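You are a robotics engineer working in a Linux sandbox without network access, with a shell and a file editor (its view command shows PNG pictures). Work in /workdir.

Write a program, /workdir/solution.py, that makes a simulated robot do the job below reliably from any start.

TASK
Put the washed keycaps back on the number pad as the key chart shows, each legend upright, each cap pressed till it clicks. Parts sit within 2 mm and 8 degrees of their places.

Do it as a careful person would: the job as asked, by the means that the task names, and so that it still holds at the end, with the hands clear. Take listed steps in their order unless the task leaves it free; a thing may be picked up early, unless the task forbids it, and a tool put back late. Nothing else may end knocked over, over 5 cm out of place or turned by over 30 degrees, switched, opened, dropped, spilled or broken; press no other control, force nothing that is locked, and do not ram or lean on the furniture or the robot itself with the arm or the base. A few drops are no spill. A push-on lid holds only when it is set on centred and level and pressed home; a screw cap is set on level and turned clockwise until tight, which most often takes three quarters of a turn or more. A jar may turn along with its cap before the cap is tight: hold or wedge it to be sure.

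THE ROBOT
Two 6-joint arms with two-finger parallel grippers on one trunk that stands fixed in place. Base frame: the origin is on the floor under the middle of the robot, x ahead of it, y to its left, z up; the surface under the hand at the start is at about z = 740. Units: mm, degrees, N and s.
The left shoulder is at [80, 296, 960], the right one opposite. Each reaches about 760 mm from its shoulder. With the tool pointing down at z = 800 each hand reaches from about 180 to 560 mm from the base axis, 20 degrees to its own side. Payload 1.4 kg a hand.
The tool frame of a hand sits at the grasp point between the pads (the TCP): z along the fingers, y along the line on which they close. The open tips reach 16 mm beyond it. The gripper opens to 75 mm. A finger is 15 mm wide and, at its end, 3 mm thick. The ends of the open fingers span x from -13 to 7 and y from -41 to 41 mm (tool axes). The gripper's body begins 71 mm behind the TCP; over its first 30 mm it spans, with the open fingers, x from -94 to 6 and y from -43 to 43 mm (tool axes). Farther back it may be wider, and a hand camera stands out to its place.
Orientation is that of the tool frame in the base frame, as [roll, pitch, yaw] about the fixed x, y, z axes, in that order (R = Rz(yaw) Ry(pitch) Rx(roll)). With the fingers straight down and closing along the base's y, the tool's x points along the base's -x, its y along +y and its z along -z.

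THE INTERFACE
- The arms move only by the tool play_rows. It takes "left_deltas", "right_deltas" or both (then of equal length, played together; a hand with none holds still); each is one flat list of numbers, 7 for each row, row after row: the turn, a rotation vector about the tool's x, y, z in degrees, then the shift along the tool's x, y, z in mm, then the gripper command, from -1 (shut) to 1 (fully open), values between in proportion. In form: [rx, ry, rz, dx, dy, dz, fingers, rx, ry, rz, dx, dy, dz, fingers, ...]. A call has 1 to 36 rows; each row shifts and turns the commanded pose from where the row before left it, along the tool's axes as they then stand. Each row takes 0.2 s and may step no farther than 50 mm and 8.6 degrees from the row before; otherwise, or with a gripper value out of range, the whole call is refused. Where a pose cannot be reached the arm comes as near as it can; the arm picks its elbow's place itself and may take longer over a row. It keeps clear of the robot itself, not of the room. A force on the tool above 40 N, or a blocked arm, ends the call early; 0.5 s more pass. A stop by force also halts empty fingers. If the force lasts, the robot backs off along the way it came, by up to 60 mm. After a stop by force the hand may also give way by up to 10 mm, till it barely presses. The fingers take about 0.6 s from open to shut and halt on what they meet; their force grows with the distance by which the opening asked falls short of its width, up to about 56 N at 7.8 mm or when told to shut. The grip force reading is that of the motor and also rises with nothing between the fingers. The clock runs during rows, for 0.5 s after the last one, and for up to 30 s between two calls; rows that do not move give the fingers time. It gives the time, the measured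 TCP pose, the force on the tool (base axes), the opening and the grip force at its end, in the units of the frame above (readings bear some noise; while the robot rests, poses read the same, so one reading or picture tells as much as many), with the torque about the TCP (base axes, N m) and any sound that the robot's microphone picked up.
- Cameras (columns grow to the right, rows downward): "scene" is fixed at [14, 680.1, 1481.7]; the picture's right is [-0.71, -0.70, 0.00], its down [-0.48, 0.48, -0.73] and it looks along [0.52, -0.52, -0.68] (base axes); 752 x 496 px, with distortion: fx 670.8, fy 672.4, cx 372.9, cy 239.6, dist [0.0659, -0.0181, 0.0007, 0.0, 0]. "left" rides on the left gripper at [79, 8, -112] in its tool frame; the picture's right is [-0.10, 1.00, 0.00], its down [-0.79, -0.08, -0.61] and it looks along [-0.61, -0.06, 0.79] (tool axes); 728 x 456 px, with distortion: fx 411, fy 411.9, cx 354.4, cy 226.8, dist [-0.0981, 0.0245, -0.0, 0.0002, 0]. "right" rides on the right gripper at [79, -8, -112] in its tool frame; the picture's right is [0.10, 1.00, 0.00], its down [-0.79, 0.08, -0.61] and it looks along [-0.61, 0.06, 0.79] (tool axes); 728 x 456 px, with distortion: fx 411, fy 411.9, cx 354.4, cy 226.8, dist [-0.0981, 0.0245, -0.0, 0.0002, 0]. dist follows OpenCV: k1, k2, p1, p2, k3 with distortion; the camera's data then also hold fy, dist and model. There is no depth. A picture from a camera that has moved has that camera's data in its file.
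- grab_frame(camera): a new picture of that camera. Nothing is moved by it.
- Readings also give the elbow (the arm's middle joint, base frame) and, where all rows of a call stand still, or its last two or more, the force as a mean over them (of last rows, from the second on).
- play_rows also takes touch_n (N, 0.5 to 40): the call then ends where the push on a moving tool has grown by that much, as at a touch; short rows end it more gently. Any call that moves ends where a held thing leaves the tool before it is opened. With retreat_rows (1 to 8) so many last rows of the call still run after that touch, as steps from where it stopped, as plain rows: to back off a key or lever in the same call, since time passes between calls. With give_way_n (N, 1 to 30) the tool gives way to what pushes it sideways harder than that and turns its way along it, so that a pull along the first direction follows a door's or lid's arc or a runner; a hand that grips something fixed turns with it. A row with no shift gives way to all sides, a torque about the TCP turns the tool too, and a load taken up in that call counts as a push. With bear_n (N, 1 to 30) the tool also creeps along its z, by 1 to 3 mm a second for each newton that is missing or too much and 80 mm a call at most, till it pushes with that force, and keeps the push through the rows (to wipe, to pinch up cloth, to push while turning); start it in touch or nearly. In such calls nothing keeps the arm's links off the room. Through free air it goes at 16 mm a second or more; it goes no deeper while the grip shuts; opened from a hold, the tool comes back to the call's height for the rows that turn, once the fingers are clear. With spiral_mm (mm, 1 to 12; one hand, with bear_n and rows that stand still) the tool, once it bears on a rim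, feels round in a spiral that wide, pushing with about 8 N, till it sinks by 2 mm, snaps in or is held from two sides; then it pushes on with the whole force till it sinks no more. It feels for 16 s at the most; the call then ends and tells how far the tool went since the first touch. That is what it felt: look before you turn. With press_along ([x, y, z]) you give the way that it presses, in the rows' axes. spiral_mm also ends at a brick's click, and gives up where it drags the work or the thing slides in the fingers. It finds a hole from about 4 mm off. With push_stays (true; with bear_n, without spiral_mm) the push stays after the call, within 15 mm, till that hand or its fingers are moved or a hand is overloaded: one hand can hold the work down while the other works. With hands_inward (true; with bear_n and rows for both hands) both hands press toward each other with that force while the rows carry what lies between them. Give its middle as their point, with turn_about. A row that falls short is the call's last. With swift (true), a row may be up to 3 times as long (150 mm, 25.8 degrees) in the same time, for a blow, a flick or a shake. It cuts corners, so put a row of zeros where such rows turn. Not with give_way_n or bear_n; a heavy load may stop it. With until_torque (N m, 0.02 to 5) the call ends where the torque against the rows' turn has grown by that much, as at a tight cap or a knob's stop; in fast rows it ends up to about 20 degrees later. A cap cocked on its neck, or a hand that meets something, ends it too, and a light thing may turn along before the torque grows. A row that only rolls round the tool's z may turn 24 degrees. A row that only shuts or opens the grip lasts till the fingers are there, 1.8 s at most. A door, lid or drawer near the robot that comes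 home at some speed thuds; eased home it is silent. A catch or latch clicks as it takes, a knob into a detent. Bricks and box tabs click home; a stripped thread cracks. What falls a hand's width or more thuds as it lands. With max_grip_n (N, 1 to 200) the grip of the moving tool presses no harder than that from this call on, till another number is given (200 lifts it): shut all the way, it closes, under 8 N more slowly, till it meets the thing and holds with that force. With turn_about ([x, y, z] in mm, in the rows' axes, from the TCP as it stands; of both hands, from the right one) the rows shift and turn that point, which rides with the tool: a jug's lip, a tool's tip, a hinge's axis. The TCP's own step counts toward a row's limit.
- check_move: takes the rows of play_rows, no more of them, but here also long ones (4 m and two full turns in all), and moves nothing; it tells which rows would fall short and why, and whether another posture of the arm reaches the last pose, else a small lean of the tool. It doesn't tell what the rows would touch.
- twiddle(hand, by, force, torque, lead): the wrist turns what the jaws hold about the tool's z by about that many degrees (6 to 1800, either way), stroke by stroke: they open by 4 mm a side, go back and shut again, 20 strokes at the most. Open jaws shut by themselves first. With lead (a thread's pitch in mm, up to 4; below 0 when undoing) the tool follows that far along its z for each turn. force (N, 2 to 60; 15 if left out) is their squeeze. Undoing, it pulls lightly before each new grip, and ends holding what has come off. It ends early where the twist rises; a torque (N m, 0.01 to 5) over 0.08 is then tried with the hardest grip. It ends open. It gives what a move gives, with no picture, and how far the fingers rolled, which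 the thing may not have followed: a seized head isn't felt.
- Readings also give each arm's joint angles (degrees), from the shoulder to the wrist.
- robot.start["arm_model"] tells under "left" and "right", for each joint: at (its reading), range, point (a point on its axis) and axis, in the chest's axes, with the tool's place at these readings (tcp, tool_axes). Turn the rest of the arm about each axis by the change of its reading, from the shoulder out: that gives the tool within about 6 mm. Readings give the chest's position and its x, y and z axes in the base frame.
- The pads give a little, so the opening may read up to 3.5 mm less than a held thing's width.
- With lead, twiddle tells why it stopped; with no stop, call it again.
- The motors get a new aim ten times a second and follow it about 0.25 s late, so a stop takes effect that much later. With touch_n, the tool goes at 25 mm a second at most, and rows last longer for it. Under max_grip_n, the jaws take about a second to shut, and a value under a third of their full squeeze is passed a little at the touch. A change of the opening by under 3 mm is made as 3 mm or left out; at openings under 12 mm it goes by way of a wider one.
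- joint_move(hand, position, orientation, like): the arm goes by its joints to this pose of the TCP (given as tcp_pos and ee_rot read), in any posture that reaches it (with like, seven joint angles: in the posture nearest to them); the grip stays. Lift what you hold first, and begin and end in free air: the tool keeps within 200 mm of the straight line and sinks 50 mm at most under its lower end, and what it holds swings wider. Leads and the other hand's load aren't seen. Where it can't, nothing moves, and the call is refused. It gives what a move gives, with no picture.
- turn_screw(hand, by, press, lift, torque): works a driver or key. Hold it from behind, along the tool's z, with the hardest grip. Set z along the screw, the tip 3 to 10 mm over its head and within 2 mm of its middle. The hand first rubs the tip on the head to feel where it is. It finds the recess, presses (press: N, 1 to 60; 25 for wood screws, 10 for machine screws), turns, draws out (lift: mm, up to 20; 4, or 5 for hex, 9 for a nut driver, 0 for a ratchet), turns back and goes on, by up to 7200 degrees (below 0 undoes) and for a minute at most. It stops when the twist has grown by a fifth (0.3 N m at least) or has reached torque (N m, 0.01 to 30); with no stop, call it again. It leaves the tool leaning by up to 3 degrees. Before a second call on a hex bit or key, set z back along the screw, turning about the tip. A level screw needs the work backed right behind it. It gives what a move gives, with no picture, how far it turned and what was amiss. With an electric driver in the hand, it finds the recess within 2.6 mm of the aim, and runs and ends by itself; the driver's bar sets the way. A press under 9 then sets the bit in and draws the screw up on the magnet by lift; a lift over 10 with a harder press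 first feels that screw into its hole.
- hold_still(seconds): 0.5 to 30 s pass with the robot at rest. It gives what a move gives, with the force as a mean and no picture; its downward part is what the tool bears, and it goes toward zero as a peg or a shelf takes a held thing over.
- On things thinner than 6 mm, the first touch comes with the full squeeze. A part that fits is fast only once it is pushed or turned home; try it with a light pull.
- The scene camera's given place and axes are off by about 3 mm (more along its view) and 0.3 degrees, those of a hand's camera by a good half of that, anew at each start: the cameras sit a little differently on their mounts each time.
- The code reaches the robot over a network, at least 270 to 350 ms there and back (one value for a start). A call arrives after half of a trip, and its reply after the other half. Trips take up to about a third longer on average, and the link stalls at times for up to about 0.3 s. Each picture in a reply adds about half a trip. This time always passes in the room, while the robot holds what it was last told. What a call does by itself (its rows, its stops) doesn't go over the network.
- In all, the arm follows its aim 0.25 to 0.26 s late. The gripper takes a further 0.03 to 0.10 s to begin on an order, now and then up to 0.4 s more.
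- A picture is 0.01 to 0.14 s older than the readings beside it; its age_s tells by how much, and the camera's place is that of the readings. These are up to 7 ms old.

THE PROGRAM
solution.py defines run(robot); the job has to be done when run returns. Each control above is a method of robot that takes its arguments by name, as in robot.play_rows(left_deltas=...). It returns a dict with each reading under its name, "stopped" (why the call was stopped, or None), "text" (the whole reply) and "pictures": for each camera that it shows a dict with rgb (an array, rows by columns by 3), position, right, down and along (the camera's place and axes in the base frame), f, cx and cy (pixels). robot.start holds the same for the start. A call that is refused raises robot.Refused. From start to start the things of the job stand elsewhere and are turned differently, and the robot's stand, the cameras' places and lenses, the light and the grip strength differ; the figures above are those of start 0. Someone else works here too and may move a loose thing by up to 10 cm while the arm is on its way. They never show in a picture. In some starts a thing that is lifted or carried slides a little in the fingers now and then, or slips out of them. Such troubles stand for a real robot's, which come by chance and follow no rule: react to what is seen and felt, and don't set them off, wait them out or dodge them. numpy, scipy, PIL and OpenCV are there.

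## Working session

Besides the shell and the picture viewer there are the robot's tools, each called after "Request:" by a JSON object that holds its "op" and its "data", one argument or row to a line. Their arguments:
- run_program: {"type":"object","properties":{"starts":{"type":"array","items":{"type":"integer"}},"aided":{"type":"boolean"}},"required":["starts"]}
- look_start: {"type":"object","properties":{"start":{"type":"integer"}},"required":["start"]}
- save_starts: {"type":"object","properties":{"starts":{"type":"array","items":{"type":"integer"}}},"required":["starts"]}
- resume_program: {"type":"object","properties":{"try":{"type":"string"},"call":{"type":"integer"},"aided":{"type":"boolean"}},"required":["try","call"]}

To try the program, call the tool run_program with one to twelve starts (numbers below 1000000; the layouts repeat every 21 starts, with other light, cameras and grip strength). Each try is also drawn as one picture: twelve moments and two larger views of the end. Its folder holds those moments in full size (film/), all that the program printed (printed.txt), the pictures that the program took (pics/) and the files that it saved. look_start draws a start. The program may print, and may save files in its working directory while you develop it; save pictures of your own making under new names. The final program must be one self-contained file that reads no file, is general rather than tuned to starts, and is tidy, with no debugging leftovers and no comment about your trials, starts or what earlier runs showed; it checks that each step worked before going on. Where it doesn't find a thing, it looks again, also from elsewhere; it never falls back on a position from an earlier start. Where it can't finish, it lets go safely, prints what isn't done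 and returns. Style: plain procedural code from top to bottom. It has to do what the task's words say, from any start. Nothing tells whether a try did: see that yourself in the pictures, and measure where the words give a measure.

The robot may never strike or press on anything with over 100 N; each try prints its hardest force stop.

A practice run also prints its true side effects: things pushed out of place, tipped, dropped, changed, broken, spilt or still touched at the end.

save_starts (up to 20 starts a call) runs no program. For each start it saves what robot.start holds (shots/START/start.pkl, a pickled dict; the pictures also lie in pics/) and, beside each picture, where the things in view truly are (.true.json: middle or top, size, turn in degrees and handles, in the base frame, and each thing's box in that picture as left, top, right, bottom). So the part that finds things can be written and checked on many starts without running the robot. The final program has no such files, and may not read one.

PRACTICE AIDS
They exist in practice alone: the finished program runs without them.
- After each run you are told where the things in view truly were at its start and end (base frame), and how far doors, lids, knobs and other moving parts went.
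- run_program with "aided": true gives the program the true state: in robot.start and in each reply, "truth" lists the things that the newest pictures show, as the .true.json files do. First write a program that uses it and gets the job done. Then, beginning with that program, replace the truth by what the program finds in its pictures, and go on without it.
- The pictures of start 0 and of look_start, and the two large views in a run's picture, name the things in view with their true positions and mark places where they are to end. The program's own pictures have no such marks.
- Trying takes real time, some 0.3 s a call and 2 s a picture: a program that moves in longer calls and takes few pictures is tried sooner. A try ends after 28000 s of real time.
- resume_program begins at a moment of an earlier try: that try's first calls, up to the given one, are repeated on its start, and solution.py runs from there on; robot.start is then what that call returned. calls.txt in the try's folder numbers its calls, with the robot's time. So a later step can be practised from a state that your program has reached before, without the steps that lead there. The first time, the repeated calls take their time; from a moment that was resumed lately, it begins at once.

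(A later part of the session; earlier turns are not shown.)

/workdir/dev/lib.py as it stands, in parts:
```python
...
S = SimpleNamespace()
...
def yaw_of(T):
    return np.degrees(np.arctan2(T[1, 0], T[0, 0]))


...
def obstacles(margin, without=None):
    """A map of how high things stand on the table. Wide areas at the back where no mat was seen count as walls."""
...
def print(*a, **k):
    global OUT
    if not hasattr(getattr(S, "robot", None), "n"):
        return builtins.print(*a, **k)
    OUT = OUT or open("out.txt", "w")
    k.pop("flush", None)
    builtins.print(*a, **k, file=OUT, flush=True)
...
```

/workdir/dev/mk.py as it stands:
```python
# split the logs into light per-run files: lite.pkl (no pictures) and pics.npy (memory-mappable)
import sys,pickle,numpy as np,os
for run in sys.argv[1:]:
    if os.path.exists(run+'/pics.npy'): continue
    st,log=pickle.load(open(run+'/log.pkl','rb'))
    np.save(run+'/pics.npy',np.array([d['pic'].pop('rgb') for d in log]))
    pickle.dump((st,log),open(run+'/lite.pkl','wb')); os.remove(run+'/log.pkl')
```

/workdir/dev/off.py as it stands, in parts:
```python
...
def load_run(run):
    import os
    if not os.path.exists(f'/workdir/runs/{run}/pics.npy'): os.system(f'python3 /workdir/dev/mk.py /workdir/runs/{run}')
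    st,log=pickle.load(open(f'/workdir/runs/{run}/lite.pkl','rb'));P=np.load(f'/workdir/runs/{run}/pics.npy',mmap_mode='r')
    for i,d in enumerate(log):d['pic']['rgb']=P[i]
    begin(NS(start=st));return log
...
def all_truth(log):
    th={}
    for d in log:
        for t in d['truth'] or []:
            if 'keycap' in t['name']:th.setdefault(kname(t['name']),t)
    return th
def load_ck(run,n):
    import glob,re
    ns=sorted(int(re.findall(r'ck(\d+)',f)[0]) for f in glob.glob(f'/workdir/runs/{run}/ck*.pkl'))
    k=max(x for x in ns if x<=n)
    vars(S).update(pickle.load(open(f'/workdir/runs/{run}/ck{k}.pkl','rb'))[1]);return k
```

```bash
cd /workdir && python dev/s3.py runs/052_start35 runs/052_start43 runs/052_start46 runs/052_start38; grep -h "WAY UP" runs/052_*/out.txt | cut -c1-120
```

```text
== runs/052_start35 calls 774 search E18 [-] 
* #71:381,191,746/t0 hv(l,270,20) a G5.6/5.7 R DOWN lose [*] (/) [/] (Num) [Num] (+) [+] [9] 
8 #237:334,277,746/t0 hv(l,0,28) a a G9.6/9.6 R o o NOT DOWN [8] 
7 #284:620,140,746/t0 hv(l,242,28) a lose E11 cl(None) ng(None) 
6 #318:517,444,746/t0 hv(l,0,20) a G6.7/6.4 R DOWN ng(None) 
6 #333:479,241,746/t0 hv(l,90,28) a G9.4/9.7 R o o OK ng(None) 
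5 #352:394,81,746/t0 hv(l,0,28) a G9.4/9.2 R o o OK ng(None) 
4 #373:327,121,746/t0 hv(l,180,20) a G6.5/6.0 R DOWN ng(None) 
4 #389:421,120,746/t0 hv(l,90,28) a G8.4/8.0 R o o OK ng(None) 
Enter #408:517,318,746/t0 hv(l,270,20) a G6.2/5.9 R DOWN R ng(None) 
Enter #422:479,271,746/t0 hv(l,0,28) a G9.6/9.7 R o*3 OK ng(None) 
3 #446:363,236,746/t0 hv(l,0,28) a G8.8/9.0 R lose o o OK ng(None) 
2 #468:632,90,746/t0 hv(l,270,35) a G5.5/4.3 R DOWN ng(None) 
2 #482:479,240,746/t0 hv(l,180,28) a G9.0/9.0 R o o OK ng(None) 
1 #503:722,426,746/t0 hv(l,284,48) a G6.0/4.3 R DOWN ng(None) 
1 #518:485,239,746/t0 hv(l,0,28) a G9.1/9.0 R o o OK ng(None) 
. #537: hv(r,0,20) a G6.5/3.5 R DOWN ng(None) 
. #553: hv(l,0,28) a G9.0/9.0 R o o OK ng(None) 
0 #575:466,54,746/t0 hv(l,0,28) a G9.4/9.6 R DOWN ng(None) 
0 #594:451,31,746/t0 hv(l,180,28) a G8.1/8.3 R o o OK ng(None) E1 ng(None) E1 ng(None) E1 ng(None) E1 ng(None) E1 ng(None) E1 ng(None) s108 s47 lose ng(None) E1 ng(None) E1 ng(None) E1 ng(None) E1 ng(None) E1 ng(None) E1 ng(None) E1 ng(None) E1 ng(None) E1 ng(None) E1 ng(None) E1 ng(None) E1 ng(None) E1 ng(None) E1 ng(None) E1 ng(None) E1 ng(None) E1 ng(None) E1 ng(None) E1 ng(None) E1 ng(None) E1 ng(None) E1 ng(None) E1 ng(None) E1 ng(None) E1 ng(None) E1 ng(None) E1 ng(None) E1 ng(None) E1 ng(None) E1 s130 s47 lose ng(None) E1 ng(None) E1 ng(None) E1 ng(None) E1 ng(None) E1 ng(None) E1 ng(None) E1 ng(None) E1 ng(None) E1 ng(None) E1 ng(None) E1 ng(None) E1 ng(None) E1 ng(None) E1 ng(None) E1 ng(None) E1 ng(None) E1 ng(None) E1 ng(None) E1 ng(None) E1 ng(None) E1 ng(None) E1 ng(None) E1 ng(None) E1 ng(None) E1 ng(None) E1 ng(None) E1 ng(None) E1 ng(None) E1 ng(None) 
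== runs/052_start43 calls 690 search E8 [-] (*) [*] (/) (/) [/] 
Num #131:363,133,746/t0 hv(l,270,28) a a G9.0/9.0 R R o o OK [+] (9) [9] [8] (7) [7] 
6 #277:501,267,746/t0 hv(l,270,28) a a G9.5/9.0 R STOP DROPPED lose s325 s322 s257 PINCH#303(515,118,767/t129) DOWN STOP DROPPED lose s27 lose 
None #318: hv(l,0,45,r180>-28) a G7.5/2.0 DOWN lose 
None #334: hv(l,0,41,r101>-30) a G6.3/1.3 DOWN lose 
6 #350:364,148,746/t0 hv(l,270,24) a G9.8/9.0 R o o STOP OK (5) [5] (4) [4] [Enter] 
3 #474:441,10,746/t0 hv(l,0,28) a G9.7/9.0 R STOP DROPPED lose s29 lose [3] 
2 #522:549,-28,746/t0 hv(r,0,36) a G8.5/8.3 R o R o OK [1] (.) [.] 
0 #610:523,-145,746/t0 hv(r,0,36) a G9.7/10.3 R STOP DROPPED lose s38 lose 
None #628: hv(r,0,45,r180>-28) a G5.1/1.6 DOWN lose 
None #648: hv(r,0,41,r101>-30) a G5.0/0.6 DOWN lose [0] 
== runs/052_start46 calls 790 search E7 [-] (*) 
* #70:482,207,746/t0 hv(l,180,32) a G9.0/8.7 R o*3 NOT o*3 NOT R o*3 OK [/] 
Num #148:687,328,746/t0 hv(l,0,48) a*3 G7.3/7.0 R DOWN R 
Num #171:484,208,746/t0 hv(l,90,28) a G8.9/9.6 R o*3 NOT o o OK [+] (9) [9] (8) [8] (7) [7] (6) [6] [5] 
4 #421:310,80,746/t0 hv(l,180,28) a a G9.1/8.7 R o o OK cl(Enter) ng(Enter) E1 ng(Enter) E1 ng(Enter) E1 ng(Enter) E1 ng(Enter) E1 ng(Enter) E1 ng(Enter) E1 ng(Enter) E1 ng(Enter) E1 ng(Enter) E1 ng(Enter) E1 ng(Enter) E1 ng(Enter) E1 ng(Enter) E1 ng(Enter) E1 ng(Enter) E1 ng(Enter) E1 ng(Enter) E1 ng(Enter) E1 ng(Enter) E1 ng(Enter) s19 lose ng(Enter) E1 ng(Enter) E1 ng(Enter) E1 ng(Enter) E1 ng(Enter) E1 ng(Enter) E1 ng(Enter) E1 ng(Enter) E1 ng(Enter) E1 ng(Enter) E1 ng(Enter) E1 ng(Enter) E1 ng(Enter) E1 ng(Enter) E1 ng(Enter) E1 ng(Enter) E1 ng(Enter) E1 ng(Enter) E1 ng(Enter) E1 ng(Enter) E1 ng(Enter) E1 ng(Enter) E1 ng(Enter) E1 ng(Enter) E1 ng(Enter) E1 ng(Enter) E1 ng(Enter) E1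 ng(Enter) E1 ng(Enter) E1 ng(Enter) E1 ng(Enter) E1 ng(Enter) E1 ng(Enter) s2 lose ng(Enter) E1 ng(Enter) E1 ng(Enter) E1 lose 
Enter #576:668,255,746/t0 hv(l,0,48) hv(l,-14,48) a a G7.2/6.0 R DOWN R [Enter] [3] (2) [2] [1] [.] (0) 
0 #762:482,-59,746/t0 hv(l,180,32) a G9.4/9.3 R lose o*3 OK 
== runs/052_start38 calls 759 search E1 lose E23 (-) 
- #80:454,148,746/t0 hv(r,180,36) a G8.2/8.7 R R o*3 OK 
* #105:580,272,746/t0 hv(l,0,20) a G5.4/4.4 R DOWN R 
* #121:450,149,746/t0 hv(l,90,32) a G9.8/8.6 R o*3 NOT R o DOWN [*] 
/ #176:276,277,746/t0 hv(l,270,20) a G5.3/2.7 R DOWN R 
/ #191:420,150,746/t0 hv(l,0,28) a a G8.2/7.3 R a G9.8/9.4 R DOWN 
/ #217:422,150,746/t0 hv(l,180,28) a G8.4/8.6 R o o NOT R o*3 OK (Num) [Num] (+) [+] (9) [9] [8] (7) [7] 
6 #428:722,267,746/t0 hv(l,270,48) cl(6) 
RAKE#433(6 722,267,746/t0) 
RAKE#435(6 722,267,746/t0) lose (6) [6] (5) 
5 #499:422,31,746/t0 hv(l,180,28) a G9.0/8.7 R R DOWN R [5] (4) [4] [Enter] [3] (2) [2] (1) [1] 
. #701: hv(l,90,28) a*3 G9.4/9.5 R o o OK [0] 
  WAY UP / [-0.08 -0.02] [-0.  1.] [ 0. 70. -5. 70.]
  WAY UP 0 [-0.03 -0.13] [ 0. -1.] [  0.  70. -40.  70.]
  WAY UP / [ 0.17 -0.15] [ 1. -0.] [ 70.   0.  70. -45.]
  WAY UP 0 [-0.02  0.18] [-0.  1.] [ 0. 70. 45. 70.]
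  WAY UP / [0.15 0.05] [-0.  1.] [ 0. 70. 15. 70.]
  WAY UP 0 [ 0.03 -0.05] [ 0. -1.] [  0.  70. -15.  70.]
  WAY UP / [0.05 0.05] [0. 1.] [ 0. 70. 15. 70.]
  WAY UP 0 [0.  0.2] [0. 1.] [ 0. 70. 45. 70.]
  WAY UP / [-0.12  0.07] [ 1. -0.] [70.    0.   70.   34.99]
  WAY UP / [-0.03  0.12] [-1. -0.] [70.  0. 70. 40.]
  WAY UP 0 [-0.17 -0.03] [0. 1.] [  0.  70. -10.  70.]
  WAY UP 0 [ 0.1  -0.23] [ 0. -1.] [55. 70.  0. 70.]
  WAY UP / [-0.12  0.05] [0. 1.] [ 0.   70.   14.99 70.  ]
  WAY UP 0 [-0.12 -0.07] [-0.  1.] [  0.    70.   -19.97  70.  ]
  WAY UP 0 [ 0.03 -0.17] [-0. -1.] [64.97 70.    0.   70.  ]
  WAY UP 0 [ 0.23 -0.17] [-0. -1.] [75. 70.  0. 70.]
  WAY UP / [0.63 0.05] [1. 0.] [ 0. 70.  0. 70.]
  WAY UP / [ 0.17 -0.22] [-0.  1.] [  0.  70. -45.  70.]
  WAY UP / [ 0.18 -0.23] [0. 1.] [ 90. 115.   0. 115.]
  WAY UP / [-0.03 -0.03] [ 0. -1.] [40. 70.  0. 70.]
  WAY UP 0 [-0.03  0.13] [0. 1.] [ 0.   70.   39.98 70.  ]
  WAY UP / [-0.02  0.02] [ 1. -0.] [70.  0. 70.  5.]
  WAY UP 0 [-0.02  0.13] [-0.  1.] [ 0. 70. 40. 70.]
  WAY UP 0 [0.05 0.22] [0. 1.] [ 0. 70. 75. 70.]
  WAY UP / [-0.03 -0.05] [1. 0.] [70.  0. 70. 10.]
  WAY UP / [ 0.13 -0.12] [-1.  0.] [ 70.   0.  70. -30.]
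  WAY UP / [0.2 0. ] [1. 0.] [70. 75. 70.  0.]
  WAY UP 0 [-0.12 -0.02] [0. 1.] [ 0. 70. -5. 70.]
  WAY UP 0 [ 0.1  -0.03] [-0. -1.] [ 0.   70.   -9.99 70.  ]
  WAY UP / [ 0.15 -0.03] [0. 1.] [  0.  70. -10.  70.]
  WAY UP / [ 0.02 -0.1 ] [-0. -1.] [39.97 70.    0.   70.  ]
  WAY UP 0 [ 0.07 -0.17] [-0. -1.] [  0.  70. -45.  70.]
  WAY UP / [0.05 0.2 ] [ 1. -0.] [ 70.   0.  70. -15.]
  WAY UP 0 [-0.03  0.  ] [0. 1.] [ 0. 70. -0. 70.]
  WAY UP / [-0.23  0.07] [0. 1.] [ 0.   70.   19.99 70.  ]
  WAY UP 0 [ 0.02 -0.05] [0. 1.] [  0.  70. -15.  70.]
  WAY UP 0 [ 0.1  -0.22] [ 0. -1.] [60. 70.  0. 70.]
```

```bash
cd /workdir && awk '/^CAP 7/,/^CAP 6/' runs/052_start35/out.txt | grep -v "checkpoint\|reach\|miss\|went" | cut -c1-200 | head -70; cat dev/m1.py
```

```text
CAP 7 time 646 [([620.0, 140.0, 746.0], 172.0, 0, [740.0, 752.0])]
  hover 7 left 242 28 cost 11.0 [618.07 140.69] yaw 80 0 None
   #286 t 652 l 13 rows p [620.4, 142.2, 794.0] aim-q [ 0.15  0.21 -0.26  0.04 -0.19 -0.03] F [2.0, 0.1, 0.3] w 42.1 0.0 
   #288 t 655 l  8 rows p [624.5, 136.8, 765.0] aim-q [-0.04  0.65 -0.44  0.4  -0.05 -0.16] F [-0.1, 0.3, 0.6] w 42.1 0.1 
   #289 t 658 l  9 rows p [624.4, 137.4, 761.3] aim-q [-0.03  0.38 -0.13  0.51 -0.11  0.2 ] F [-3.1, 0.7, -0.3] w 42.1 0.0 
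      pad 0.60 336 shown 0.4 [-0.17 -0.81  0.31  0.27 -0.18 -1.19]
  at cap [1.22 1.57 1.72] twist 0.1 lift -0.9
   #291 t 661 l  1 rows p [624.6, 137.4, 761.3] aim-q [-0.01  0.48 -0.36  0.73 -0.07  0.2 ] F [-1.4, 0.6, 0.1] w 0.0 21.5 
   #292 t 663 l  1 rows p [624.5, 137.3, 761.3] aim-q [-0.02  0.52 -0.44  0.77 -0.07  0.19] F [-2.2, -0.3, -0.1] w 41.0 0.1 
   #293 t 665 l  9 rows p [623.0, 136.7, 759.1] aim-q [-0.03  0.41 -0.33  0.6  -0.09 -0.3 ] F [-1.9, -1.1, 0.6] w 41.0 0.1 
      pad 0.60 363 shown 0.4 [-0.31 -0.18 -0.2  -0.05 -0.3  -0.03]
   LOSE 7 0 [620.23 137.04 740.  ]
   #295 t 669 l  8 rows p [620.5, 137.5, 776.5] aim-q [ 0.01 -0.34 -0.21 -0.07 -0.01 -0.04] F [5.3, -1.2, -1.1] w 41.0 0.0 
EXPLORE left [451.99 187.63 869.39] worth 505 caps 9
   #296 t 672 l 13 rows p [451.9, 187.7, 869.2] aim-q [-0.18 -0.53  0.46 -0.32 -0.07 -0.13] F [5.8, -1.0, 0.4] w 74.9 0.0 
      pad 0.85 617 shown 1.0 [ 0.06  0.47 -0.34 -1.2   0.4   0.68]
EXPLORE left [539.39 162.56 871.25] worth 359 caps 10
   #298 t 677 l 14 rows p [539.6, 162.8, 868.6] aim-q [-0.1  -0.31  0.17 -0.14 -0.01  0.06] F [1.2, -1.1, -0.6] w 74.9 0.0 
      pad 0.69 212 shown 0.4 [ 0.09 -0.45  0.27  1.76  0.3  -0.71]
EXPLORE left [528.79 165.6  871.1 ] worth 174 caps 10
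   #300 t 681 l 10 rows p [527.3, 166.1, 869.9] aim-q [-0.14  0.19 -0.56  0.01 -0.03 -0.17] F [-6.4, 2.5, -2.6] w 74.9 0.1 
      pad 0.77 548 shown 0.8 [ 0.26  0.18 -0.06  0.4   0.22  0.09]
EXPLORE left [306.09 146.29 867.83] worth 209 caps 10
   #302 t 686 l 13 rows p [308.4, 150.1, 867.8] aim-q [ 0.04 -0.38 -0.24  0.06  0.08  0.35] F [2.4, -2.5, -0.2] w 74.9 0.0 
EXPLORE left [405.83  83.96 869.39] worth 92 caps 11
   #304 t 690 l 13 rows p [406.1, 86.6, 871.9] aim-q [-0.11  0.03 -0.2  -0.29  0.04 -0.1 ] F [1.7, -1.5, -0.1] w 74.9 0.0 
      pad 0.88 550 shown 0.7 [-0.01  0.18 -0.16 -0.5   0.25  0.67]
EXPLORE left [515.6   97.2  871.25] worth 70 caps 11
   #306 t 695 l 14 rows p [515.6, 98.3, 867.9] aim-q [-0.13 -0.24 -0.07 -0.16 -0.07 -0.01] F [0.8, 0.1, -0.1] w 74.9 0.0 
      pad 0.55 133 shown 0.4 [-0.21 -0.41  0.13  0.56 -0.3   0.94]
EXPLORE left [338.93 220.05 867.83] worth 63 caps 11
   #308 t 699 l 14 rows p [338.8, 221.8, 867.7] aim-q [-0.05 -0.57  0.01  0.06 -0.06 -0.25] F [-1.7, 0.6, -1.4] w 74.9 0.1 
EXPLORE left [553.86 230.61 871.25] worth 45 caps 11
   #310 t 704 l 14 rows p [550.5, 231.8, 866.3] aim-q [-0.01 -0.09 -0.49 -0.2  -0.35 -0.04] F [-2.1, -0.6, -0.3] w 74.9 0.1 
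      pad 0.78 337 shown 0.5 [-0.02 -0.73  0.29  1.75 -0.08 -1.7 ]
EXPLORE left [542.94 232.14 871.1 ] worth 27 caps 11
   #312 t 708 l 10 rows p [540.3, 232.8, 867.8] aim-q [-0.   -0.07 -0.33 -0.14 -0.16 -0.17] F [3.5, -0.1, 0.3] w 74.9 0.0 
      pad 0.82 590 shown 0.9 [-0.19  0.05 -0.11  0.36 -0.06 -0.82]
EXPLORE left [463.82 243.26 869.39] worth 24 caps 11
   #314 t 712 l  9 rows p [460.4, 244.1, 870.1] aim-q [-0.08  0.36 -0.82  0.03 -0.16 -0.19] F [-8.7, 1.4, -2.0] w 74.9 0.2 
      pad 0.84 477 shown 0.5 [-0.07  0.42 -0.23 -2.2  -0.05  0.1 ]
EXPLORE left [553.86 369.39 871.25] worth 24 caps 11
   #316 t 716 l 14 rows p [549.8, 368.5, 867.1] aim-q [ 0.01 -0.17 -0.08 -0.3  -0.31  0.13] F [7.2, 1.5, 1.3] w 74.9 0.2 
  closer look for None 180 [609.22 187.42]
   #318 t 721 l 12 rows p [552.6, 196.4, 822.7] aim-q [-0.28  0.21 -0.99  0.32  0.15  0.1 ] F [-3.5, 0.2, -1.2] w 74.9 0.0 
      pad 0.81 744 shown 0.8 [-0.11 -0.11  0.21  0.8   0.73 -0.6 ]
  no grasp for None 180 [609.22 187.42]
CAP 6 time 721 [([517.0, 444.0, 746.0], 75.0, 0, [740.0, 752.0])]
import sys; sys.path.insert(0,'dev')
from off import *
# m1.py cols scale box run:call[r] ...
cols=int(sys.argv[1]);sc=float(sys.argv[2]);box=[int(v) for v in sys.argv[3].split(',')];ims=[]
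for spec in sys.argv[4:]:
    raw=spec.endswith('r');run,call=spec.rstrip('r').split(':');log=load_run(run)
    d=min(log,key=lambda d:abs(d['call']-int(call)-.9))
    p=dict(developed(d['pic']))
    if raw:p.pop('marks',None)
    im=marks(p,sc,box,0.7);cv2.putText(im,spec[4:]+' c%d'%d['call'],(3,14),0,.5,(0,255,0));ims.append(im)
while len(ims)%cols:ims.append(ims[0]*0)
cv2.imwrite('dev/v.png',vcat([hcat(ims[i:i+cols]) for i in range(0,len(ims),cols)]))
```

```bash
cd /workdir && grep -B12 -A6 "force" runs/052_start43/out.txt | grep -v checkpoint | cut -c1-330 | head -60
```

```text
   #366 t 837 l  4 rows p [523.2, 87.4, 811.9] aim-q [ 0.02  0.05 -0.04 -0.05  0.14 -0.  ] F [-0.6, 0.3, -0.1] w 14.3 8.4 
      reach [ 0.03 -0.02  0.02 -0.54  0.03 -0.82]
      pad 0.85 865 shown 0.9 [ 0.02  0.02 -0.05  0.06  0.    0.13]
      held (0.8896555, array([0.02, 0.07])) w 14.3
  off seat [ 0.06 -0.08  0.   -0.69  0.04 17.52] F [-0.6, 0.3, -0.1] [([523.0, 90.0, 788.0], -90.0, 1, [781.0, 794.0])]
   #368 t 841 l 11 rows p [523.4, 86.1, 790.6] aim-q [-0.14  2.05 -0.28 -0.64 -0.06 -0.04] F [-7.7, 4.5, 5.2] w 14.0 21.8 
      pad 0.85 1047 shown 0.9 [ 0.06  0.01 -0.12 -0.6  -0.98 -1.66]
      held (0.88464487, array([-0.07,  0.1 ])) w 14.0
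  off seat [ 0.31  0.43  0.02 -0.1  -0.01 -1.93] F [-7.7, 4.5, 5.2] [([524.0, 90.0, 768.0], -90.0, 1, [762.0, 775.0])]
   #370 t 844 l  5 rows p [522.1, 87.5, 785.7] aim-q [ 0.07  6.01  2.98  4.59  0.14 -0.25] F [2.4, -2.4, 16.7] w 14.0 21.8 ['heard: snap']
  pushed 14 True
   #371 t 846 l  5 rows p [523.1, 86.2, 790.4] aim-q [-0.1   0.58 -0.05 -0.   -0.05 -0.  ] F [-6.6, 3.4, 2.1] w 14.0 21.2 
   #372 t 847 l  1 rows p [524.1, 86.2, 793.7] aim-q [0. 0. 0. 0. 0. 0.] F [3.0, -1.4, 0.8] w 17.1 0.1 ['stops so far: 1, the hardest at 40 N', 'stopped in row 1 (left hand): the force on the tool passed its limit at 40 N (the readings are from after the stop); the commanded pose is now the measured one']
   #373 t 849 l  8 rows p [524.9, 85.7, 821.8] aim-q [-0.04 -0.21 -0.25  0.83 -0.12 -0.11] F [3.4, -1.6, 0.0] w 17.1 0.0 ['stops so far: 1, the hardest at 40 N']
   #375 t 853 l 11 rows p [502.1, 105.3, 826.1] aim-q [-0.09 -0.11 -0.19 -0.18 -0.17 -0.22] F [-2.0, 1.4, -0.5] w 74.9 0.1 ['stops so far: 1, the hardest at 40 N']
      went [-2.    0.37 -1.73] [0.09 0.11 0.19 0.18 0.17 0.22]
      pad 0.87 857 shown 1.0 [-0.12  0.12  0.05  0.49 -1.33  0.29]
  SEATED 6 True clicked True (0.88730913, array([-0.07,  0.12])) [([524.0, 90.0, 770.0], -90.0, 0, [764.0, 776.0])]
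```

```bash
cd /workdir && python dev/m1.py 2 1.3 130,60,600,400 052_start35:286 052_start35:289 052_start35:293 052_start35:318r; python - <<'E'
import sys; sys.path.insert(0,'dev')
from off import *
log=load_run('052_start35')
for d in log:
    if 283<d['call']<320:
        print(d['call'],[(t['centre'],t['yaw'],t['tilt']) for t in d['truth'] if 'seven keycap' in t['name']])
E
```

```text
285 [([620.0, 140.0, 746.0], 172.0, 0)]
287 [([620.0, 140.0, 746.0], 172.0, 0)]
290 [([620.0, 140.0, 746.0], 172.0, 0)]
294 [([608.0, 188.0, 746.0], -56.0, 180)]
297 [([608.0, 188.0, 746.0], -56.0, 180)]
299 [([608.0, 188.0, 746.0], -56.0, 180)]
301 [([608.0, 188.0, 746.0], -56.0, 180)]
303 [([608.0, 188.0, 746.0], -56.0, 180)]
305 [([608.0, 188.0, 746.0], -56.0, 180)]
307 [([608.0, 188.0, 746.0], -56.0, 180)]
309 [([608.0, 188.0, 746.0], -56.0, 180)]
311 [([608.0, 188.0, 746.0], -56.0, 180)]
313 [([608.0, 188.0, 746.0], -56.0, 180)]
315 [([608.0, 188.0, 746.0], -56.0, 180)]
317 [([608.0, 188.0, 746.0], -56.0, 180)]
319 [([608.0, 188.0, 746.0], -56.0, 180)]
```

View /workdir/dev/v.png

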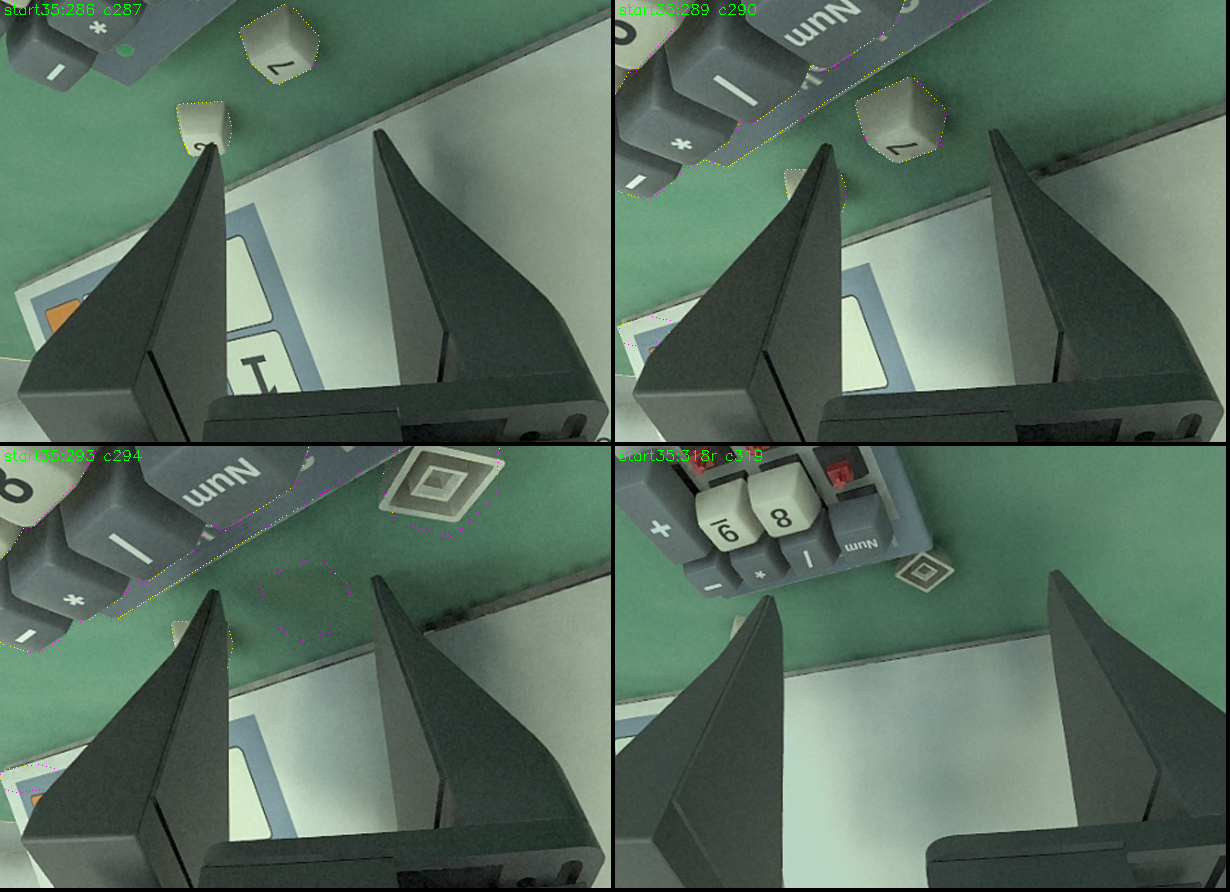

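```bash
cd /workdir && python - <<'E'
import sys; sys.path.insert(0,'dev')
from off import *
log=load_run('052_start46');th=all_truth(log)
for n in (440,445,500,570,576):
    k=load_ck('052_start46',n);print(k,[(c.key,c.kind,c.roll,c.T[:2,3].round(),round(yaw_of(c.T)),round(c.distance),c.read) for c in S.caps])
k=load_ck('052_start46',445)
cap=[c for c in S.caps if c.key=='Enter'][0]
room=obstacles(4,cap)
im=np.dstack([room[0]*6,room[1]*255,S.bare*120]).astype('u1')
load_ck('052_start46',576);room=obstacles(4,cap)
im2=np.dstack([room[0]*6,room[1]*255,S.bare*120]).astype('u1')
cv2.imwrite('dev/v.png',np.hstack([im[::-1,::-1],im2[::-1,::-1]]))
E
grep -n "LOSE" runs/052_start46/out.txt | head
```

```text
422 [('.', '1', 0, array([376., -96.]), 28, 215, True), ('Enter', 'Enter', 0, array([681., 256.]), 34, 123, True), ('2', '1', 0, array([ 480., -199.]), 74, 274, True), ('3', '1', 0, array([522., -83.]), 26, 183, True), ('0', '0', 0, array([ 575., -123.]), 42, 275, True), ('1', '1', 0, array([344., 383.]), 21, 283, True), (None, '0', 0, array([665.,   9.]), 173, 863, False), ('4', '1', 0, array([311.,  80.]), 57, 210, True), (None, 'Enter', 0, array([667., 255.]), 34, 354, True)]
445 [('.', '1', 0, array([376., -96.]), 28, 215, True), ('Enter', 'Enter', 0, array([681., 256.]), 34, 123, True), ('2', '1', 0, array([ 480., -199.]), 74, 274, True), ('3', '1', 0, array([522., -83.]), 26, 183, True), ('0', '0', 0, array([ 575., -126.]), 43, 304, True), ('1', '1', 0, array([344., 383.]), 21, 283, True), (None, '0', 0, array([665.,   9.]), 173, 863, False), (None, 'Enter', 0, array([667., 255.]), 35, 336, True)]
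500 [('.', '1', 0, array([380., -98.]), 29, 247, True), ('Enter', 'Enter', 0, array([681., 256.]), 34, 123, True), ('2', '1', 0, array([ 479., -198.]), 73, 306, True), ('3', '1', 0, array([522., -83.]), 26, 183, True), ('0', '0', 0, array([ 576., -127.]), 43, 272, True), ('1', '1', 0, array([341., 383.]), 21, 298, True), (None, '0', 0, array([665.,   9.]), 173, 863, False), (None, 'Enter', 0, array([667., 255.]), 35, 355, True), (None, '0', 0, array([819., 128.]), 84, 838, False), (None, '0', 0, array([676., 111.]), 172, 836, False)]
570 [('.', '1', 0, array([379., -98.]), 29, 249, True), ('Enter', 'Enter', 0, array([681., 256.]), 34, 123, True), ('2', '1', 0, array([ 479., -199.]), 74, 310, True), ('3', '1', 0, array([522., -83.]), 26, 183, True), ('0', '0', 0, array([ 576., -126.]), 42, 271, True), ('1', '1', 0, array([344., 383.]), 20, 264, True), (None, '0', 0, array([660.,  10.]), 175, 855, False), (None, 'Enter', 0, array([668., 255.]), 34, 309, True), (None, '0', 0, array([819., 128.]), 84, 838, False), (None, '0', 0, array([675., 112.]), 174, 835, False), (None, 'Enter', 0, array([589., 678.]), 0, 814, False)]
575 [('.', '1', 0, array([379., -98.]), 29, 249, True), ('Enter', 'Enter', 0, array([681., 256.]), 34, 123, True), ('2', '1', 0, array([ 479., -199.]), 74, 310, True), ('3', '1', 0, array([522., -83.]), 26, 183, True), ('0', '0', 0, array([ 576., -126.]), 42, 271, True), ('1', '1', 0, array([342., 382.]), 20, 298, True), (None, '0', 0, array([660.,  10.]), 175, 855, False), (None, 'Enter', 0, array([667., 255.]), 35, 355, True), (None, '0', 0, array([819., 128.]), 84, 838, False), (None, '0', 0, array([675., 112.]), 174, 835, False), (None, 'Enter', 0, array([589., 678.]), 0, 814, False)]
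1071:   LOSE None 0 [524.26  48.74 740.  ]
1264:   LOSE None 0 [523.91  48.42 740.  ]
1284:   LOSE None 0 [667.1  254.76 740.  ]
1707:   LOSE None 0 [675.27 112.06 740.  ]
```

View /workdir/dev/v.png

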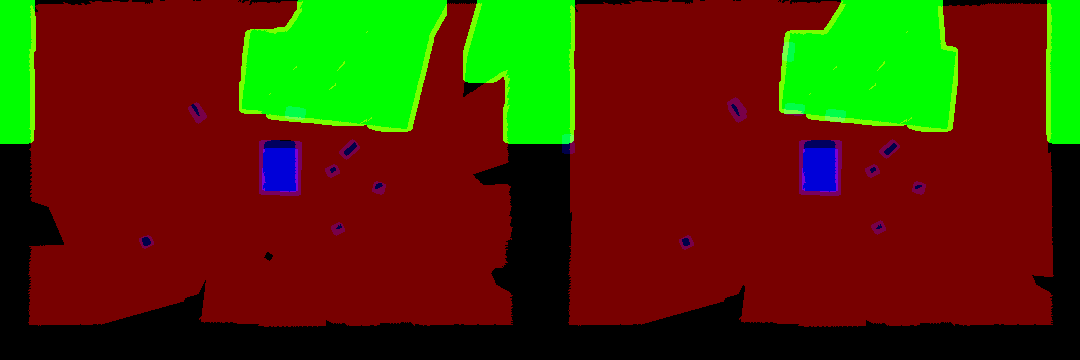

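```bash
cd /workdir && grep -n -A8 "closer look for Enter" runs/052_start46/out.txt | cut -c1-200; python - <<'E'
import sys; sys.path.insert(0,'dev')
from off import *
log=load_run('052_start46')
for n in (60,140,172,200,300,400,422):
    k=load_ck('052_start46',n);print(k,[(c.key,c.T[:2,3].round(),round(yaw_of(c.T)),round(c.distance),c.read,c.steep) for c in S.caps if c.kind=='Enter'])
E
python dev/m1.py 2 0.8 0,0,728,456 052_start46:443 052_start46:151
```

```text
950:  closer look for Enter 0 [680.75 255.91]
951-   #446 t 1030 l 14 rows p [592.6, 266.1, 811.3] aim-q [ 0.25 -0.23 -0.57  0.   -0.33 -0.23] F [-0.9, 0.9, -1.0] w 75.1 0.1 
952-      went [-3.42  3.33 -5.15] [-0.25  0.23  0.57 -0.    0.33  0.23]
953-checkpoint 447 wall 1261 cpu 57 {'joint_move': array([14.  , 16.91]), 'play_rows': array([300.  , 941.84]), 'grab_frame': array([133.  , 239.54])}
954-  no grasp for Enter 0 [680.75 255.91]
955-EXPLORE left [515.5   97.3  871.25] worth 102 caps 8
956-   #448 t 1035 l 12 rows p [519.9, 104.3, 862.8] aim-q [-0.26 -0.01  0.03  0.16  0.21 -0.  ] F [5.4, -1.7, 1.4] w 75.1 0.1 
957-      went [-0.37 -2.98  0.25] [ 0.26  0.01 -0.03 -0.16 -0.21  0.  ]
958-      pad 0.84 497 shown 0.9 [-0.12 -0.16  0.23  0.83  1.31  0.67]
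54 [('Enter', array([668., 257.]), 34, 351, True, False)]
127 [('Enter', array([667., 256.]), 34, 329, True, False)]
171 [('Enter', array([681., 256.]), 34, 123, True, False)]
199 [('Enter', array([681., 256.]), 34, 123, True, False)]
293 [('Enter', array([681., 256.]), 34, 123, True, False)]
398 [('Enter', array([681., 256.]), 34, 123, True, False)]
422 [('Enter', array([681., 256.]), 34, 123, True, False), (None, array([667., 255.]), 34, 354, True, False)]
```

View /workdir/dev/v.png

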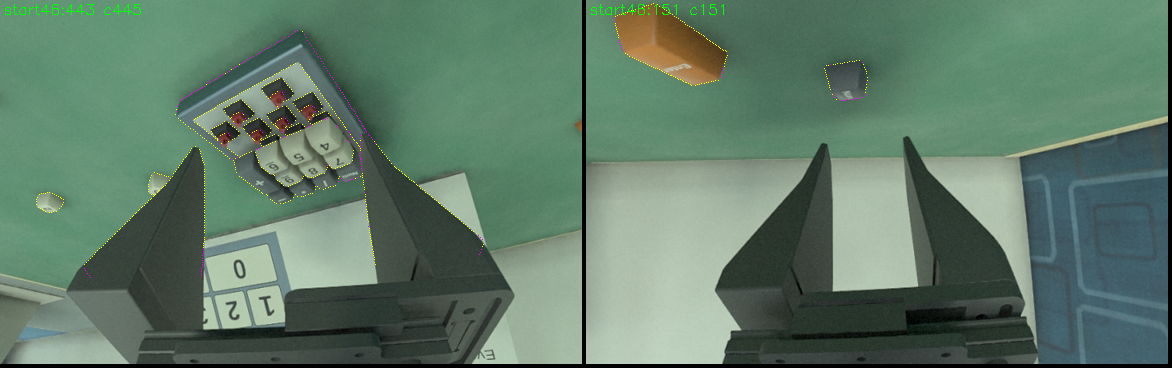

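```bash
cd /workdir && python - <<'E'
import sys; sys.path.insert(0,'dev')
from off import *
log=load_run('052_start46')
for n in (447,449,451,453):
    k=load_ck('052_start46',n);print(k,[(c.key,c.T[:2,3].round(),round(yaw_of(c.T)),round(c.distance),c.read,c.steep,c.seen is not None) for c in S.caps if c.kind=='Enter'])
E
python dev/m1.py 1 1 0,0,728,456 052_start46:446
```

```text
447 [('Enter', array([681., 256.]), 34, 123, True, True, False), (None, array([668., 255.]), 34, 251, True, False, True)]
449 [('Enter', array([681., 256.]), 34, 123, True, True, False), (None, array([668., 255.]), 34, 251, True, False, True)]
451 [('Enter', array([681., 256.]), 34, 123, True, True, False), (None, array([668., 255.]), 34, 251, True, False, True)]
453 [('Enter', array([681., 256.]), 34, 123, True, True, False), (None, array([668., 255.]), 34, 251, True, False, False)]
```

View /workdir/dev/v.png

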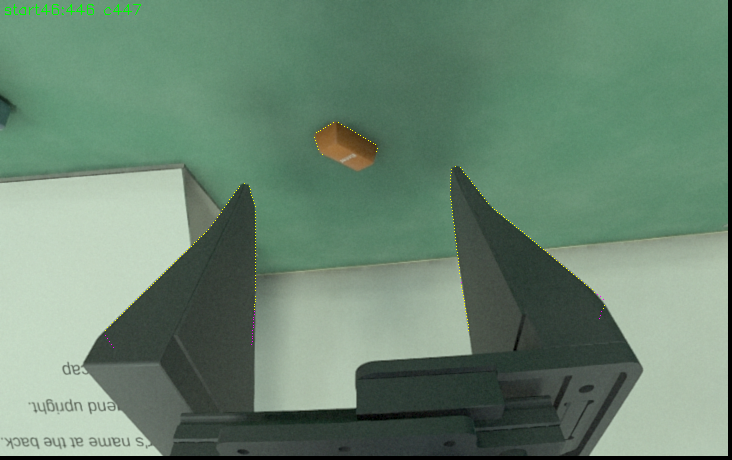

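```bash
cd /workdir && python - <<'E'
import glob,re,collections
res=collections.defaultdict(list)
for f in sorted(glob.glob('runs/04[0-9]_*/out.txt')+glob.glob('runs/05[0-9]_*/out.txt')):
    L=open(f).read().split('\n');cur=None
    for i,l in enumerate(L):
        if l.startswith('  hover'):
            w=l.split();cur=(abs((int(w[3])+45)%90-45),w[-2]!='0',int(w[4]))
        if l.startswith('  at cap') and cur:
            m=re.search(r' 1 rows.* w ([\d.]+) ',L[i+1])
            if m: res[cur[0],cur[1]].append((float(m.group(1)),f.split('/')[1],cur[2]))
for k,v in sorted(res.items()):
    print(k,len(v),'empty',[(r,t) for w,r,t in v if w<9], [w for w,r,t in v] if k[0] else '')
E
grep -c "force on the tool passed" runs/04[5-9]_*/out.txt runs/05*/out.txt | grep -v ":0"
```

```text
(0, False) 1203 empty [('045_start9', 24), ('050_start23', 20), ('052_start33', 28)] 
(0, True) 44 empty [] 
(14, False) 8 empty [] [15.5, 16.6, 16.3, 15.7, 15.4, 15.8, 15.9, 15.2]
(14, True) 1 empty [] [17.2]
(28, False) 7 empty [('052_start35', 28)] [16.0, 15.6, 15.0, 16.2, 15.8, 14.8, 0.0]
runs/052_start43/out.txt:1
```

```bash
cd /workdir && for r in 045_start9 050_start23 052_start33; do echo == $r; grep -n -B7 -A7 " 1 rows.* w [0-8]\.[0-9] " runs/$r/out.txt | grep -v "checkpoint\|reach\|miss\|went" | cut -c1-170 | head -16; done
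```

```text
== 045_start9
709-   #330 t 754 l  9 rows p [582.7, 366.3, 761.4] aim-q [-0.05  0.26 -1.72  0.95 -0.06 -0.08] F [10.2, 3.3, -0.6] w 34.5 0.0 
712-   #332 t 758 l  9 rows p [586.7, 368.2, 767.2] aim-q [ 0.09 -0.4   1.02 -0.34 -0.05  0.02] F [-9.5, -1.7, 0.9] w 34.5 0.1 
715-  at cap [-0.14 -0.58  0.77] twist -0.3 lift -0.3
716:   #334 t 761 l  1 rows p [587.4, 367.9, 770.0] aim-q [ 0.07 -0.44  1.74 -0.9   0.05 -0.03] F [9.0, 2.0, 2.3] w 0.0 23.8 
717-   #335 t 763 l  1 rows p [587.4, 367.7, 770.5] aim-q [ 0.05 -0.46  1.9  -1.06  0.05  0.05] F [1.5, -0.2, 1.5] w 35.0 0.1 
719-   #336 t 766 l  9 rows p [588.9, 368.6, 764.2] aim-q [-0.03 -0.94  1.04  0.12 -0.14 -0.17] F [2.4, -0.6, -0.1] w 35.0 0.1 
722-   #337 t 768 l  9 rows p [584.1, 367.8, 763.3] aim-q [-0.01 -0.25 -1.23  0.54 -0.1   0.01] F [0.4, -0.1, -1.6] w 35.0 0.0 
== 050_start23
961-   #464 t 1052 l  9 rows p [546.8, 263.7, 760.6] aim-q [ 0.05  0.   -0.21  0.18  0.28  0.23] F [2.1, 0.0, -1.0] w 36.0 0.0 
964-   #465 t 1054 l  9 rows p [548.5, 262.8, 763.6] aim-q [-0.15  0.2  -0.26  0.29  0.01  0.09] F [-3.9, 0.0, 0.0] w 36.0 0.2 
967-  at cap [-1.13  0.26 -0.99] twist -0.0 lift 0.1
968:   #467 t 1058 l  1 rows p [550.2, 262.8, 769.2] aim-q [0. 0. 0. 0. 0. 0.] F [-0.4, -0.6, 0.4] w 0.0 22.0 ['stopped in row 1 (left hand): the held thing left the tool
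969-   #468 t 1059 l  1 rows p [549.5, 262.9, 769.5] aim-q [ 0.   -0.01  0.09 -0.29 -0.01 -0.06] F [-0.5, -0.7, 0.1] w 35.2 0.0 
971-   #470 t 1063 l  9 rows p [550.7, 264.1, 765.7] aim-q [ 0.05  0.33 -0.07  0.49  0.01  0.09] F [1.2, -0.9, 0.8] w 35.2 0.0 
974-   #471 t 1066 l  9 rows p [549.1, 263.7, 765.5] aim-q [-0.    0.34  0.01  0.14  0.06  0.02] F [-0.6, 0.9, 0.6] w 35.2 0.0 
== 052_start33
318-   #152 t 349 l 16 rows p [624.1, 301.2, 790.7] aim-q [ 0.29  0.23 -0.98  0.26  0.03  0.02] F [-2.6, 1.3, -0.8] w 34.8 0.0 
321-   #154 t 352 l  8 rows p [628.0, 296.5, 760.9] aim-q [ 0.02  0.2  -0.39  0.26 -0.18 -0.03] F [7.0, -0.4, -0.2] w 34.8 0.1 
324-  at cap [-2.45  0.97  0.59] twist -0.4 lift -0.1
325:   #156 t 355 l  1 rows p [627.2, 296.5, 759.9] aim-q [ 0.02  0.12 -0.41  0.16 -0.19 -0.03] F [-2.1, -0.2, -0.3] w 0.0 8.9 
326-   #157 t 357 l  1 rows p [627.3, 296.5, 759.9] aim-q [ 0.02  0.09 -0.34  0.13 -0.19 -0.03] F [-2.6, 0.2, 0.0] w 35.1 0.0 
328-   #158 t 358 l  4 rows p [629.8, 295.8, 759.1] aim-q [ 0.01  0.19 -0.81  0.83  0.04 -0.02] F [3.8, -0.1, 0.6] w 35.1 0.0 
330-   #160 t 361 l  8 rows p [627.3, 295.8, 776.7] aim-q [-0.   -0.16 -0.59  0.35 -0.   -0.  ] F [7.2, 0.0, 0.4] w 35.1 0.1 
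332-CAP Num time 361 [([646.0, 292.0, 746.0], -178.0, 0, [740.0, 752.0])]
```

```bash
cd /workdir && cat > dev/ze.py <<'E'
import glob,re,numpy as np
rows=[]
for f in sorted(glob.glob('runs/05[1-9]_*/out.txt')):
    ty=None;new=False
    for l in open(f):
        w=l.split()
        if l.startswith('CAP'):
            m=re.search(r'\], (\S+), (\S+),',l);ty=float(m.group(1)) if m and m.group(2)=='0' else None;key=w[1]
        if l.startswith('  hover'): hand,turned,tilt,cy=w[2],int(w[3]),int(w[4]),float(l.split('yaw')[1].split()[0])
        if 'GRIP h' in l:new=True
        if 'REFIT' in l and new:
            new=False
            if ty is None or turned%90 or key=='None':continue
            mk=np.array(re.findall(r'\[(.*?)\]',l)[-1].split(),float)
            if abs(mk).max()>1:continue
            q=round((ty+90-cy)/90)*90;r=lambda a:np.array([[np.cos(a),-np.sin(a)],[np.sin(a),np.cos(a)]])
            cl=r(np.radians(turned))@(0,1);inleg=(r(-np.radians(q))@cl).round()
            rows.append((f.split('/')[1]+hand,key,inleg,mk@cl,tilt,float(w[-1])))
keys=sorted({r[1] for r in rows});runs=sorted({r[0] for r in rows});y=np.array([r[3] for r in rows])
for bias in (0,1):
    A=np.zeros((len(rows),2*len(keys)+len(runs)))
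    for i,r in enumerate(rows):
        A[i,2*keys.index(r[1]):][:2]=r[2];A[i,2*len(keys)+(runs.index(r[0]) if bias else r[0].endswith('left'))]=1
    x=np.linalg.lstsq(A,y)[0];e=y-A@x
    print(len(y),'rms',np.sqrt((e**2).sum()/(len(y)-np.linalg.matrix_rank(A))),'mad',1.48*np.median(abs(e)))
    print({k:x[2*i:2*i+2].round(2).tolist() for i,k in enumerate(keys)});print(x[2*len(keys):].round(2))
print([(r[2].tolist(),round(r[3]-x[2*len(keys)+runs.index(r[0])],2)) for r in rows if r[1]=='/'])
E
python dev/ze.py
```

```text
381 rms 0.17028340244712004 mad 0.10279548752834468
{'*': [-0.03, -0.16], '+': [-0.06, 0.04], '-': [-0.09, 0.1], '/': [-0.57, 0.04], '0': [-0.0, 0.1], '1': [-0.17, 0.06], '2': [-0.15, -0.07], '3': [-0.04, 0.08], '4': [0.03, 0.06], '5': [-0.12, 0.11], '6': [-0.21, 0.03], '7': [0.02, 0.22], '8': [-0.01, 0.05], '9': [-0.12, -0.04], 'Enter': [0.16, 0.04], 'Num': [-0.15, 0.02]}
[0.04 0.06 0.   0.   0.   0.   0.   0.   0.   0.   0.   0.   0.   0.
 0.   0.   0.   0.   0.   0.   0.   0.   0.   0.   0.   0.   0.   0.
 0.   0.   0.   0.   0.   0.  ]
381 rms 0.1616168660133951 mad 0.10657157707933114
{'*': [-0.03, -0.16], '+': [0.14, 0.04], '-': [-0.09, 0.12], '/': [-0.64, 0.06], '0': [-0.0, 0.1], '1': [-0.16, 0.03], '2': [-0.12, -0.09], '3': [-0.06, 0.1], '4': [0.02, 0.05], '5': [-0.19, 0.1], '6': [-0.19, 0.03], '7': [-0.02, 0.17], '8': [-0.0, 0.04], '9': [-0.12, -0.04], 'Enter': [0.15, 0.02], 'Num': [-0.14, 0.02]}
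[ 0.07 -0.3  -0.04  0.    0.11 -0.16 -0.01  0.04  0.19  0.04  0.11  0.1
  0.07  0.11  0.07  0.    0.14  0.04  0.01 -0.29  0.09 -0.05 -0.01  0.14
  0.04 -0.22 -0.03  0.15  0.13 -0.03  0.08  0.15  0.16  0.16]
[([0.0, 1.0], np.float64(-0.01)), ([0.0, -1.0], np.float64(-0.1)), ([0.0, 1.0], np.float64(-0.07)), ([0.0, 1.0], np.float64(0.11)), ([0.0, -1.0], np.float64(-0.01)), ([0.0, -1.0], np.float64(-0.03)), ([0.0, -1.0], np.float64(-0.08)), ([0.0, 1.0], np.float64(-0.11)), ([0.0, 1.0], np.float64(0.04)), ([0.0, 1.0], np.float64(0.16)), ([0.0, -1.0], np.float64(-0.02)), ([0.0, 1.0], np.float64(-0.04)), ([0.0, -1.0], np.float64(-0.01)), ([0.0, -1.0], np.float64(-0.13)), ([-0.0, -1.0], np.float64(0.1)), ([0.0, 1.0], np.float64(-0.02)), ([0.0, -1.0], np.float64(-0.09)), ([-0.0, -1.0], np.float64(-0.13)), ([0.0, 1.0], np.float64(0.02)), ([-1.0, 0.0], np.float64(0.64)), ([0.0, -1.0], np.float64(-0.21)), ([0.0, -1.0], np.float64(-0.22)), ([0.0, 1.0], np.float64(0.04)), ([-0.0, -1.0], np.float64(-0.06)), ([0.0, 1.0], np.float64(0.0)), ([-0.0, -1.0], np.float64(-0.1)), ([0.0, 1.0], np.float64(0.23)), ([0.0, -1.0], np.float64(-0.11)), ([0.0, -1.0], np.float64(-0.25)), ([0.0, -1.0], np.float64(-0.16)), ([0.0, 1.0], np.float64(-0.03)), ([0.0, 1.0], np.float64(-0.03)), ([0.0, -1.0], np.float64(-0.09))]
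```

```bash
cd /workdir && sed -e "s/if 'REFIT' in l and new/if 'moved?' in l and new/; s/mk=np.array(re.findall(r'\\\\\[(.\*?)\\\\\]',l)\[-1\]/mk=np.array(re.findall(r'\\\\[(.*?)\\\\]',l)[0]/; s/abs(mk).max()>1/abs(mk).max()>2.5/" dev/ze.py > dev/zf.py; sed -i 's/print(\[(r\[2\].tolist(),round(r\[3\]-x\[2\*len(keys)+runs.index(r\[0\])\],2))/print([(r[2].tolist(),float(round(r[3]-x[2*len(keys)+runs.index(r[0])],2)))/' dev/zf.py; grep -n "mk=" dev/zf.py; python dev/zf.py
```

```text
14:            mk=np.array(re.findall(r'\[(.*?)\]',l)[0].split(),float)
365 rms 0.23161119266308108 mad 0.128574999999999
{'*': [0.06, -0.13], '+': [-0.04, 0.07], '-': [-0.09, 0.12], '/': [-0.0, 0.04], '0': [0.0, 0.09], '1': [-0.34, 0.06], '2': [-0.18, -0.09], '3': [-0.1, 0.08], '4': [0.26, 0.02], '5': [-0.23, 0.08], '6': [-0.34, 0.02], '7': [0.25, 0.26], '8': [0.21, 0.04], '9': [-0.15, -0.06], 'Enter': [-0.02, 0.07], 'Num': [-0.16, 0.09]}
[ 0.13 -0.    0.    0.    0.    0.    0.    0.    0.    0.    0.    0.
  0.    0.    0.    0.    0.    0.    0.    0.    0.    0.    0.    0.
  0.    0.    0.    0.    0.    0.    0.    0.    0.    0.  ]
365 rms 0.22025008342481833 mad 0.12402524880094963
{'*': [0.07, -0.14], '+': [0.24, 0.06], '-': [-0.15, 0.13], '/': [-0.0, 0.06], '0': [0.0, 0.12], '1': [-0.29, 0.03], '2': [-0.13, -0.15], '3': [-0.14, 0.09], '4': [0.25, 0.01], '5': [-0.36, 0.05], '6': [-0.3, 0.01], '7': [0.19, 0.19], '8': [0.22, 0.01], '9': [-0.17, -0.07], 'Enter': [-0.05, 0.03], 'Num': [-0.13, 0.08]}
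[ 0.03 -0.32 -0.08  0.02  0.04 -0.28 -0.03 -0.03  0.14  0.02  0.07  0.27
 -0.    0.16  0.02 -0.1   0.08  0.11  0.04 -0.47  0.07  0.07 -0.08  0.34
 -0.04 -0.27 -0.09  0.4   0.03  0.12  0.01  0.35  0.11  0.29]
[([0.0, 1.0], 0.0), ([0.0, -1.0], -0.0), ([0.0, 1.0], -0.0), ([0.0, 1.0], 0.1), ([0.0, -1.0], 0.13), ([0.0, -1.0], 0.08), ([0.0, -1.0], -0.01), ([0.0, 1.0], -0.14), ([0.0, 1.0], 0.11), ([0.0, 1.0], 0.13), ([0.0, -1.0], -0.04), ([0.0, 1.0], 0.03), ([0.0, -1.0], -0.07), ([0.0, -1.0], -0.1), ([-0.0, -1.0], 0.18), ([0.0, 1.0], -0.09), ([0.0, -1.0], -0.1), ([-0.0, -1.0], -0.07), ([0.0, 1.0], -0.01), ([0.0, -1.0], -0.29), ([0.0, -1.0], -0.29), ([0.0, 1.0], 0.15), ([-0.0, -1.0], -0.08), ([0.0, 1.0], 0.04), ([-0.0, -1.0], 0.02), ([0.0, 1.0], 0.27), ([0.0, -1.0], -0.05), ([0.0, -1.0], -0.13), ([0.0, -1.0], -0.18), ([0.0, 1.0], 0.17), ([0.0, 1.0], 0.02), ([0.0, -1.0], -0.03)]
```

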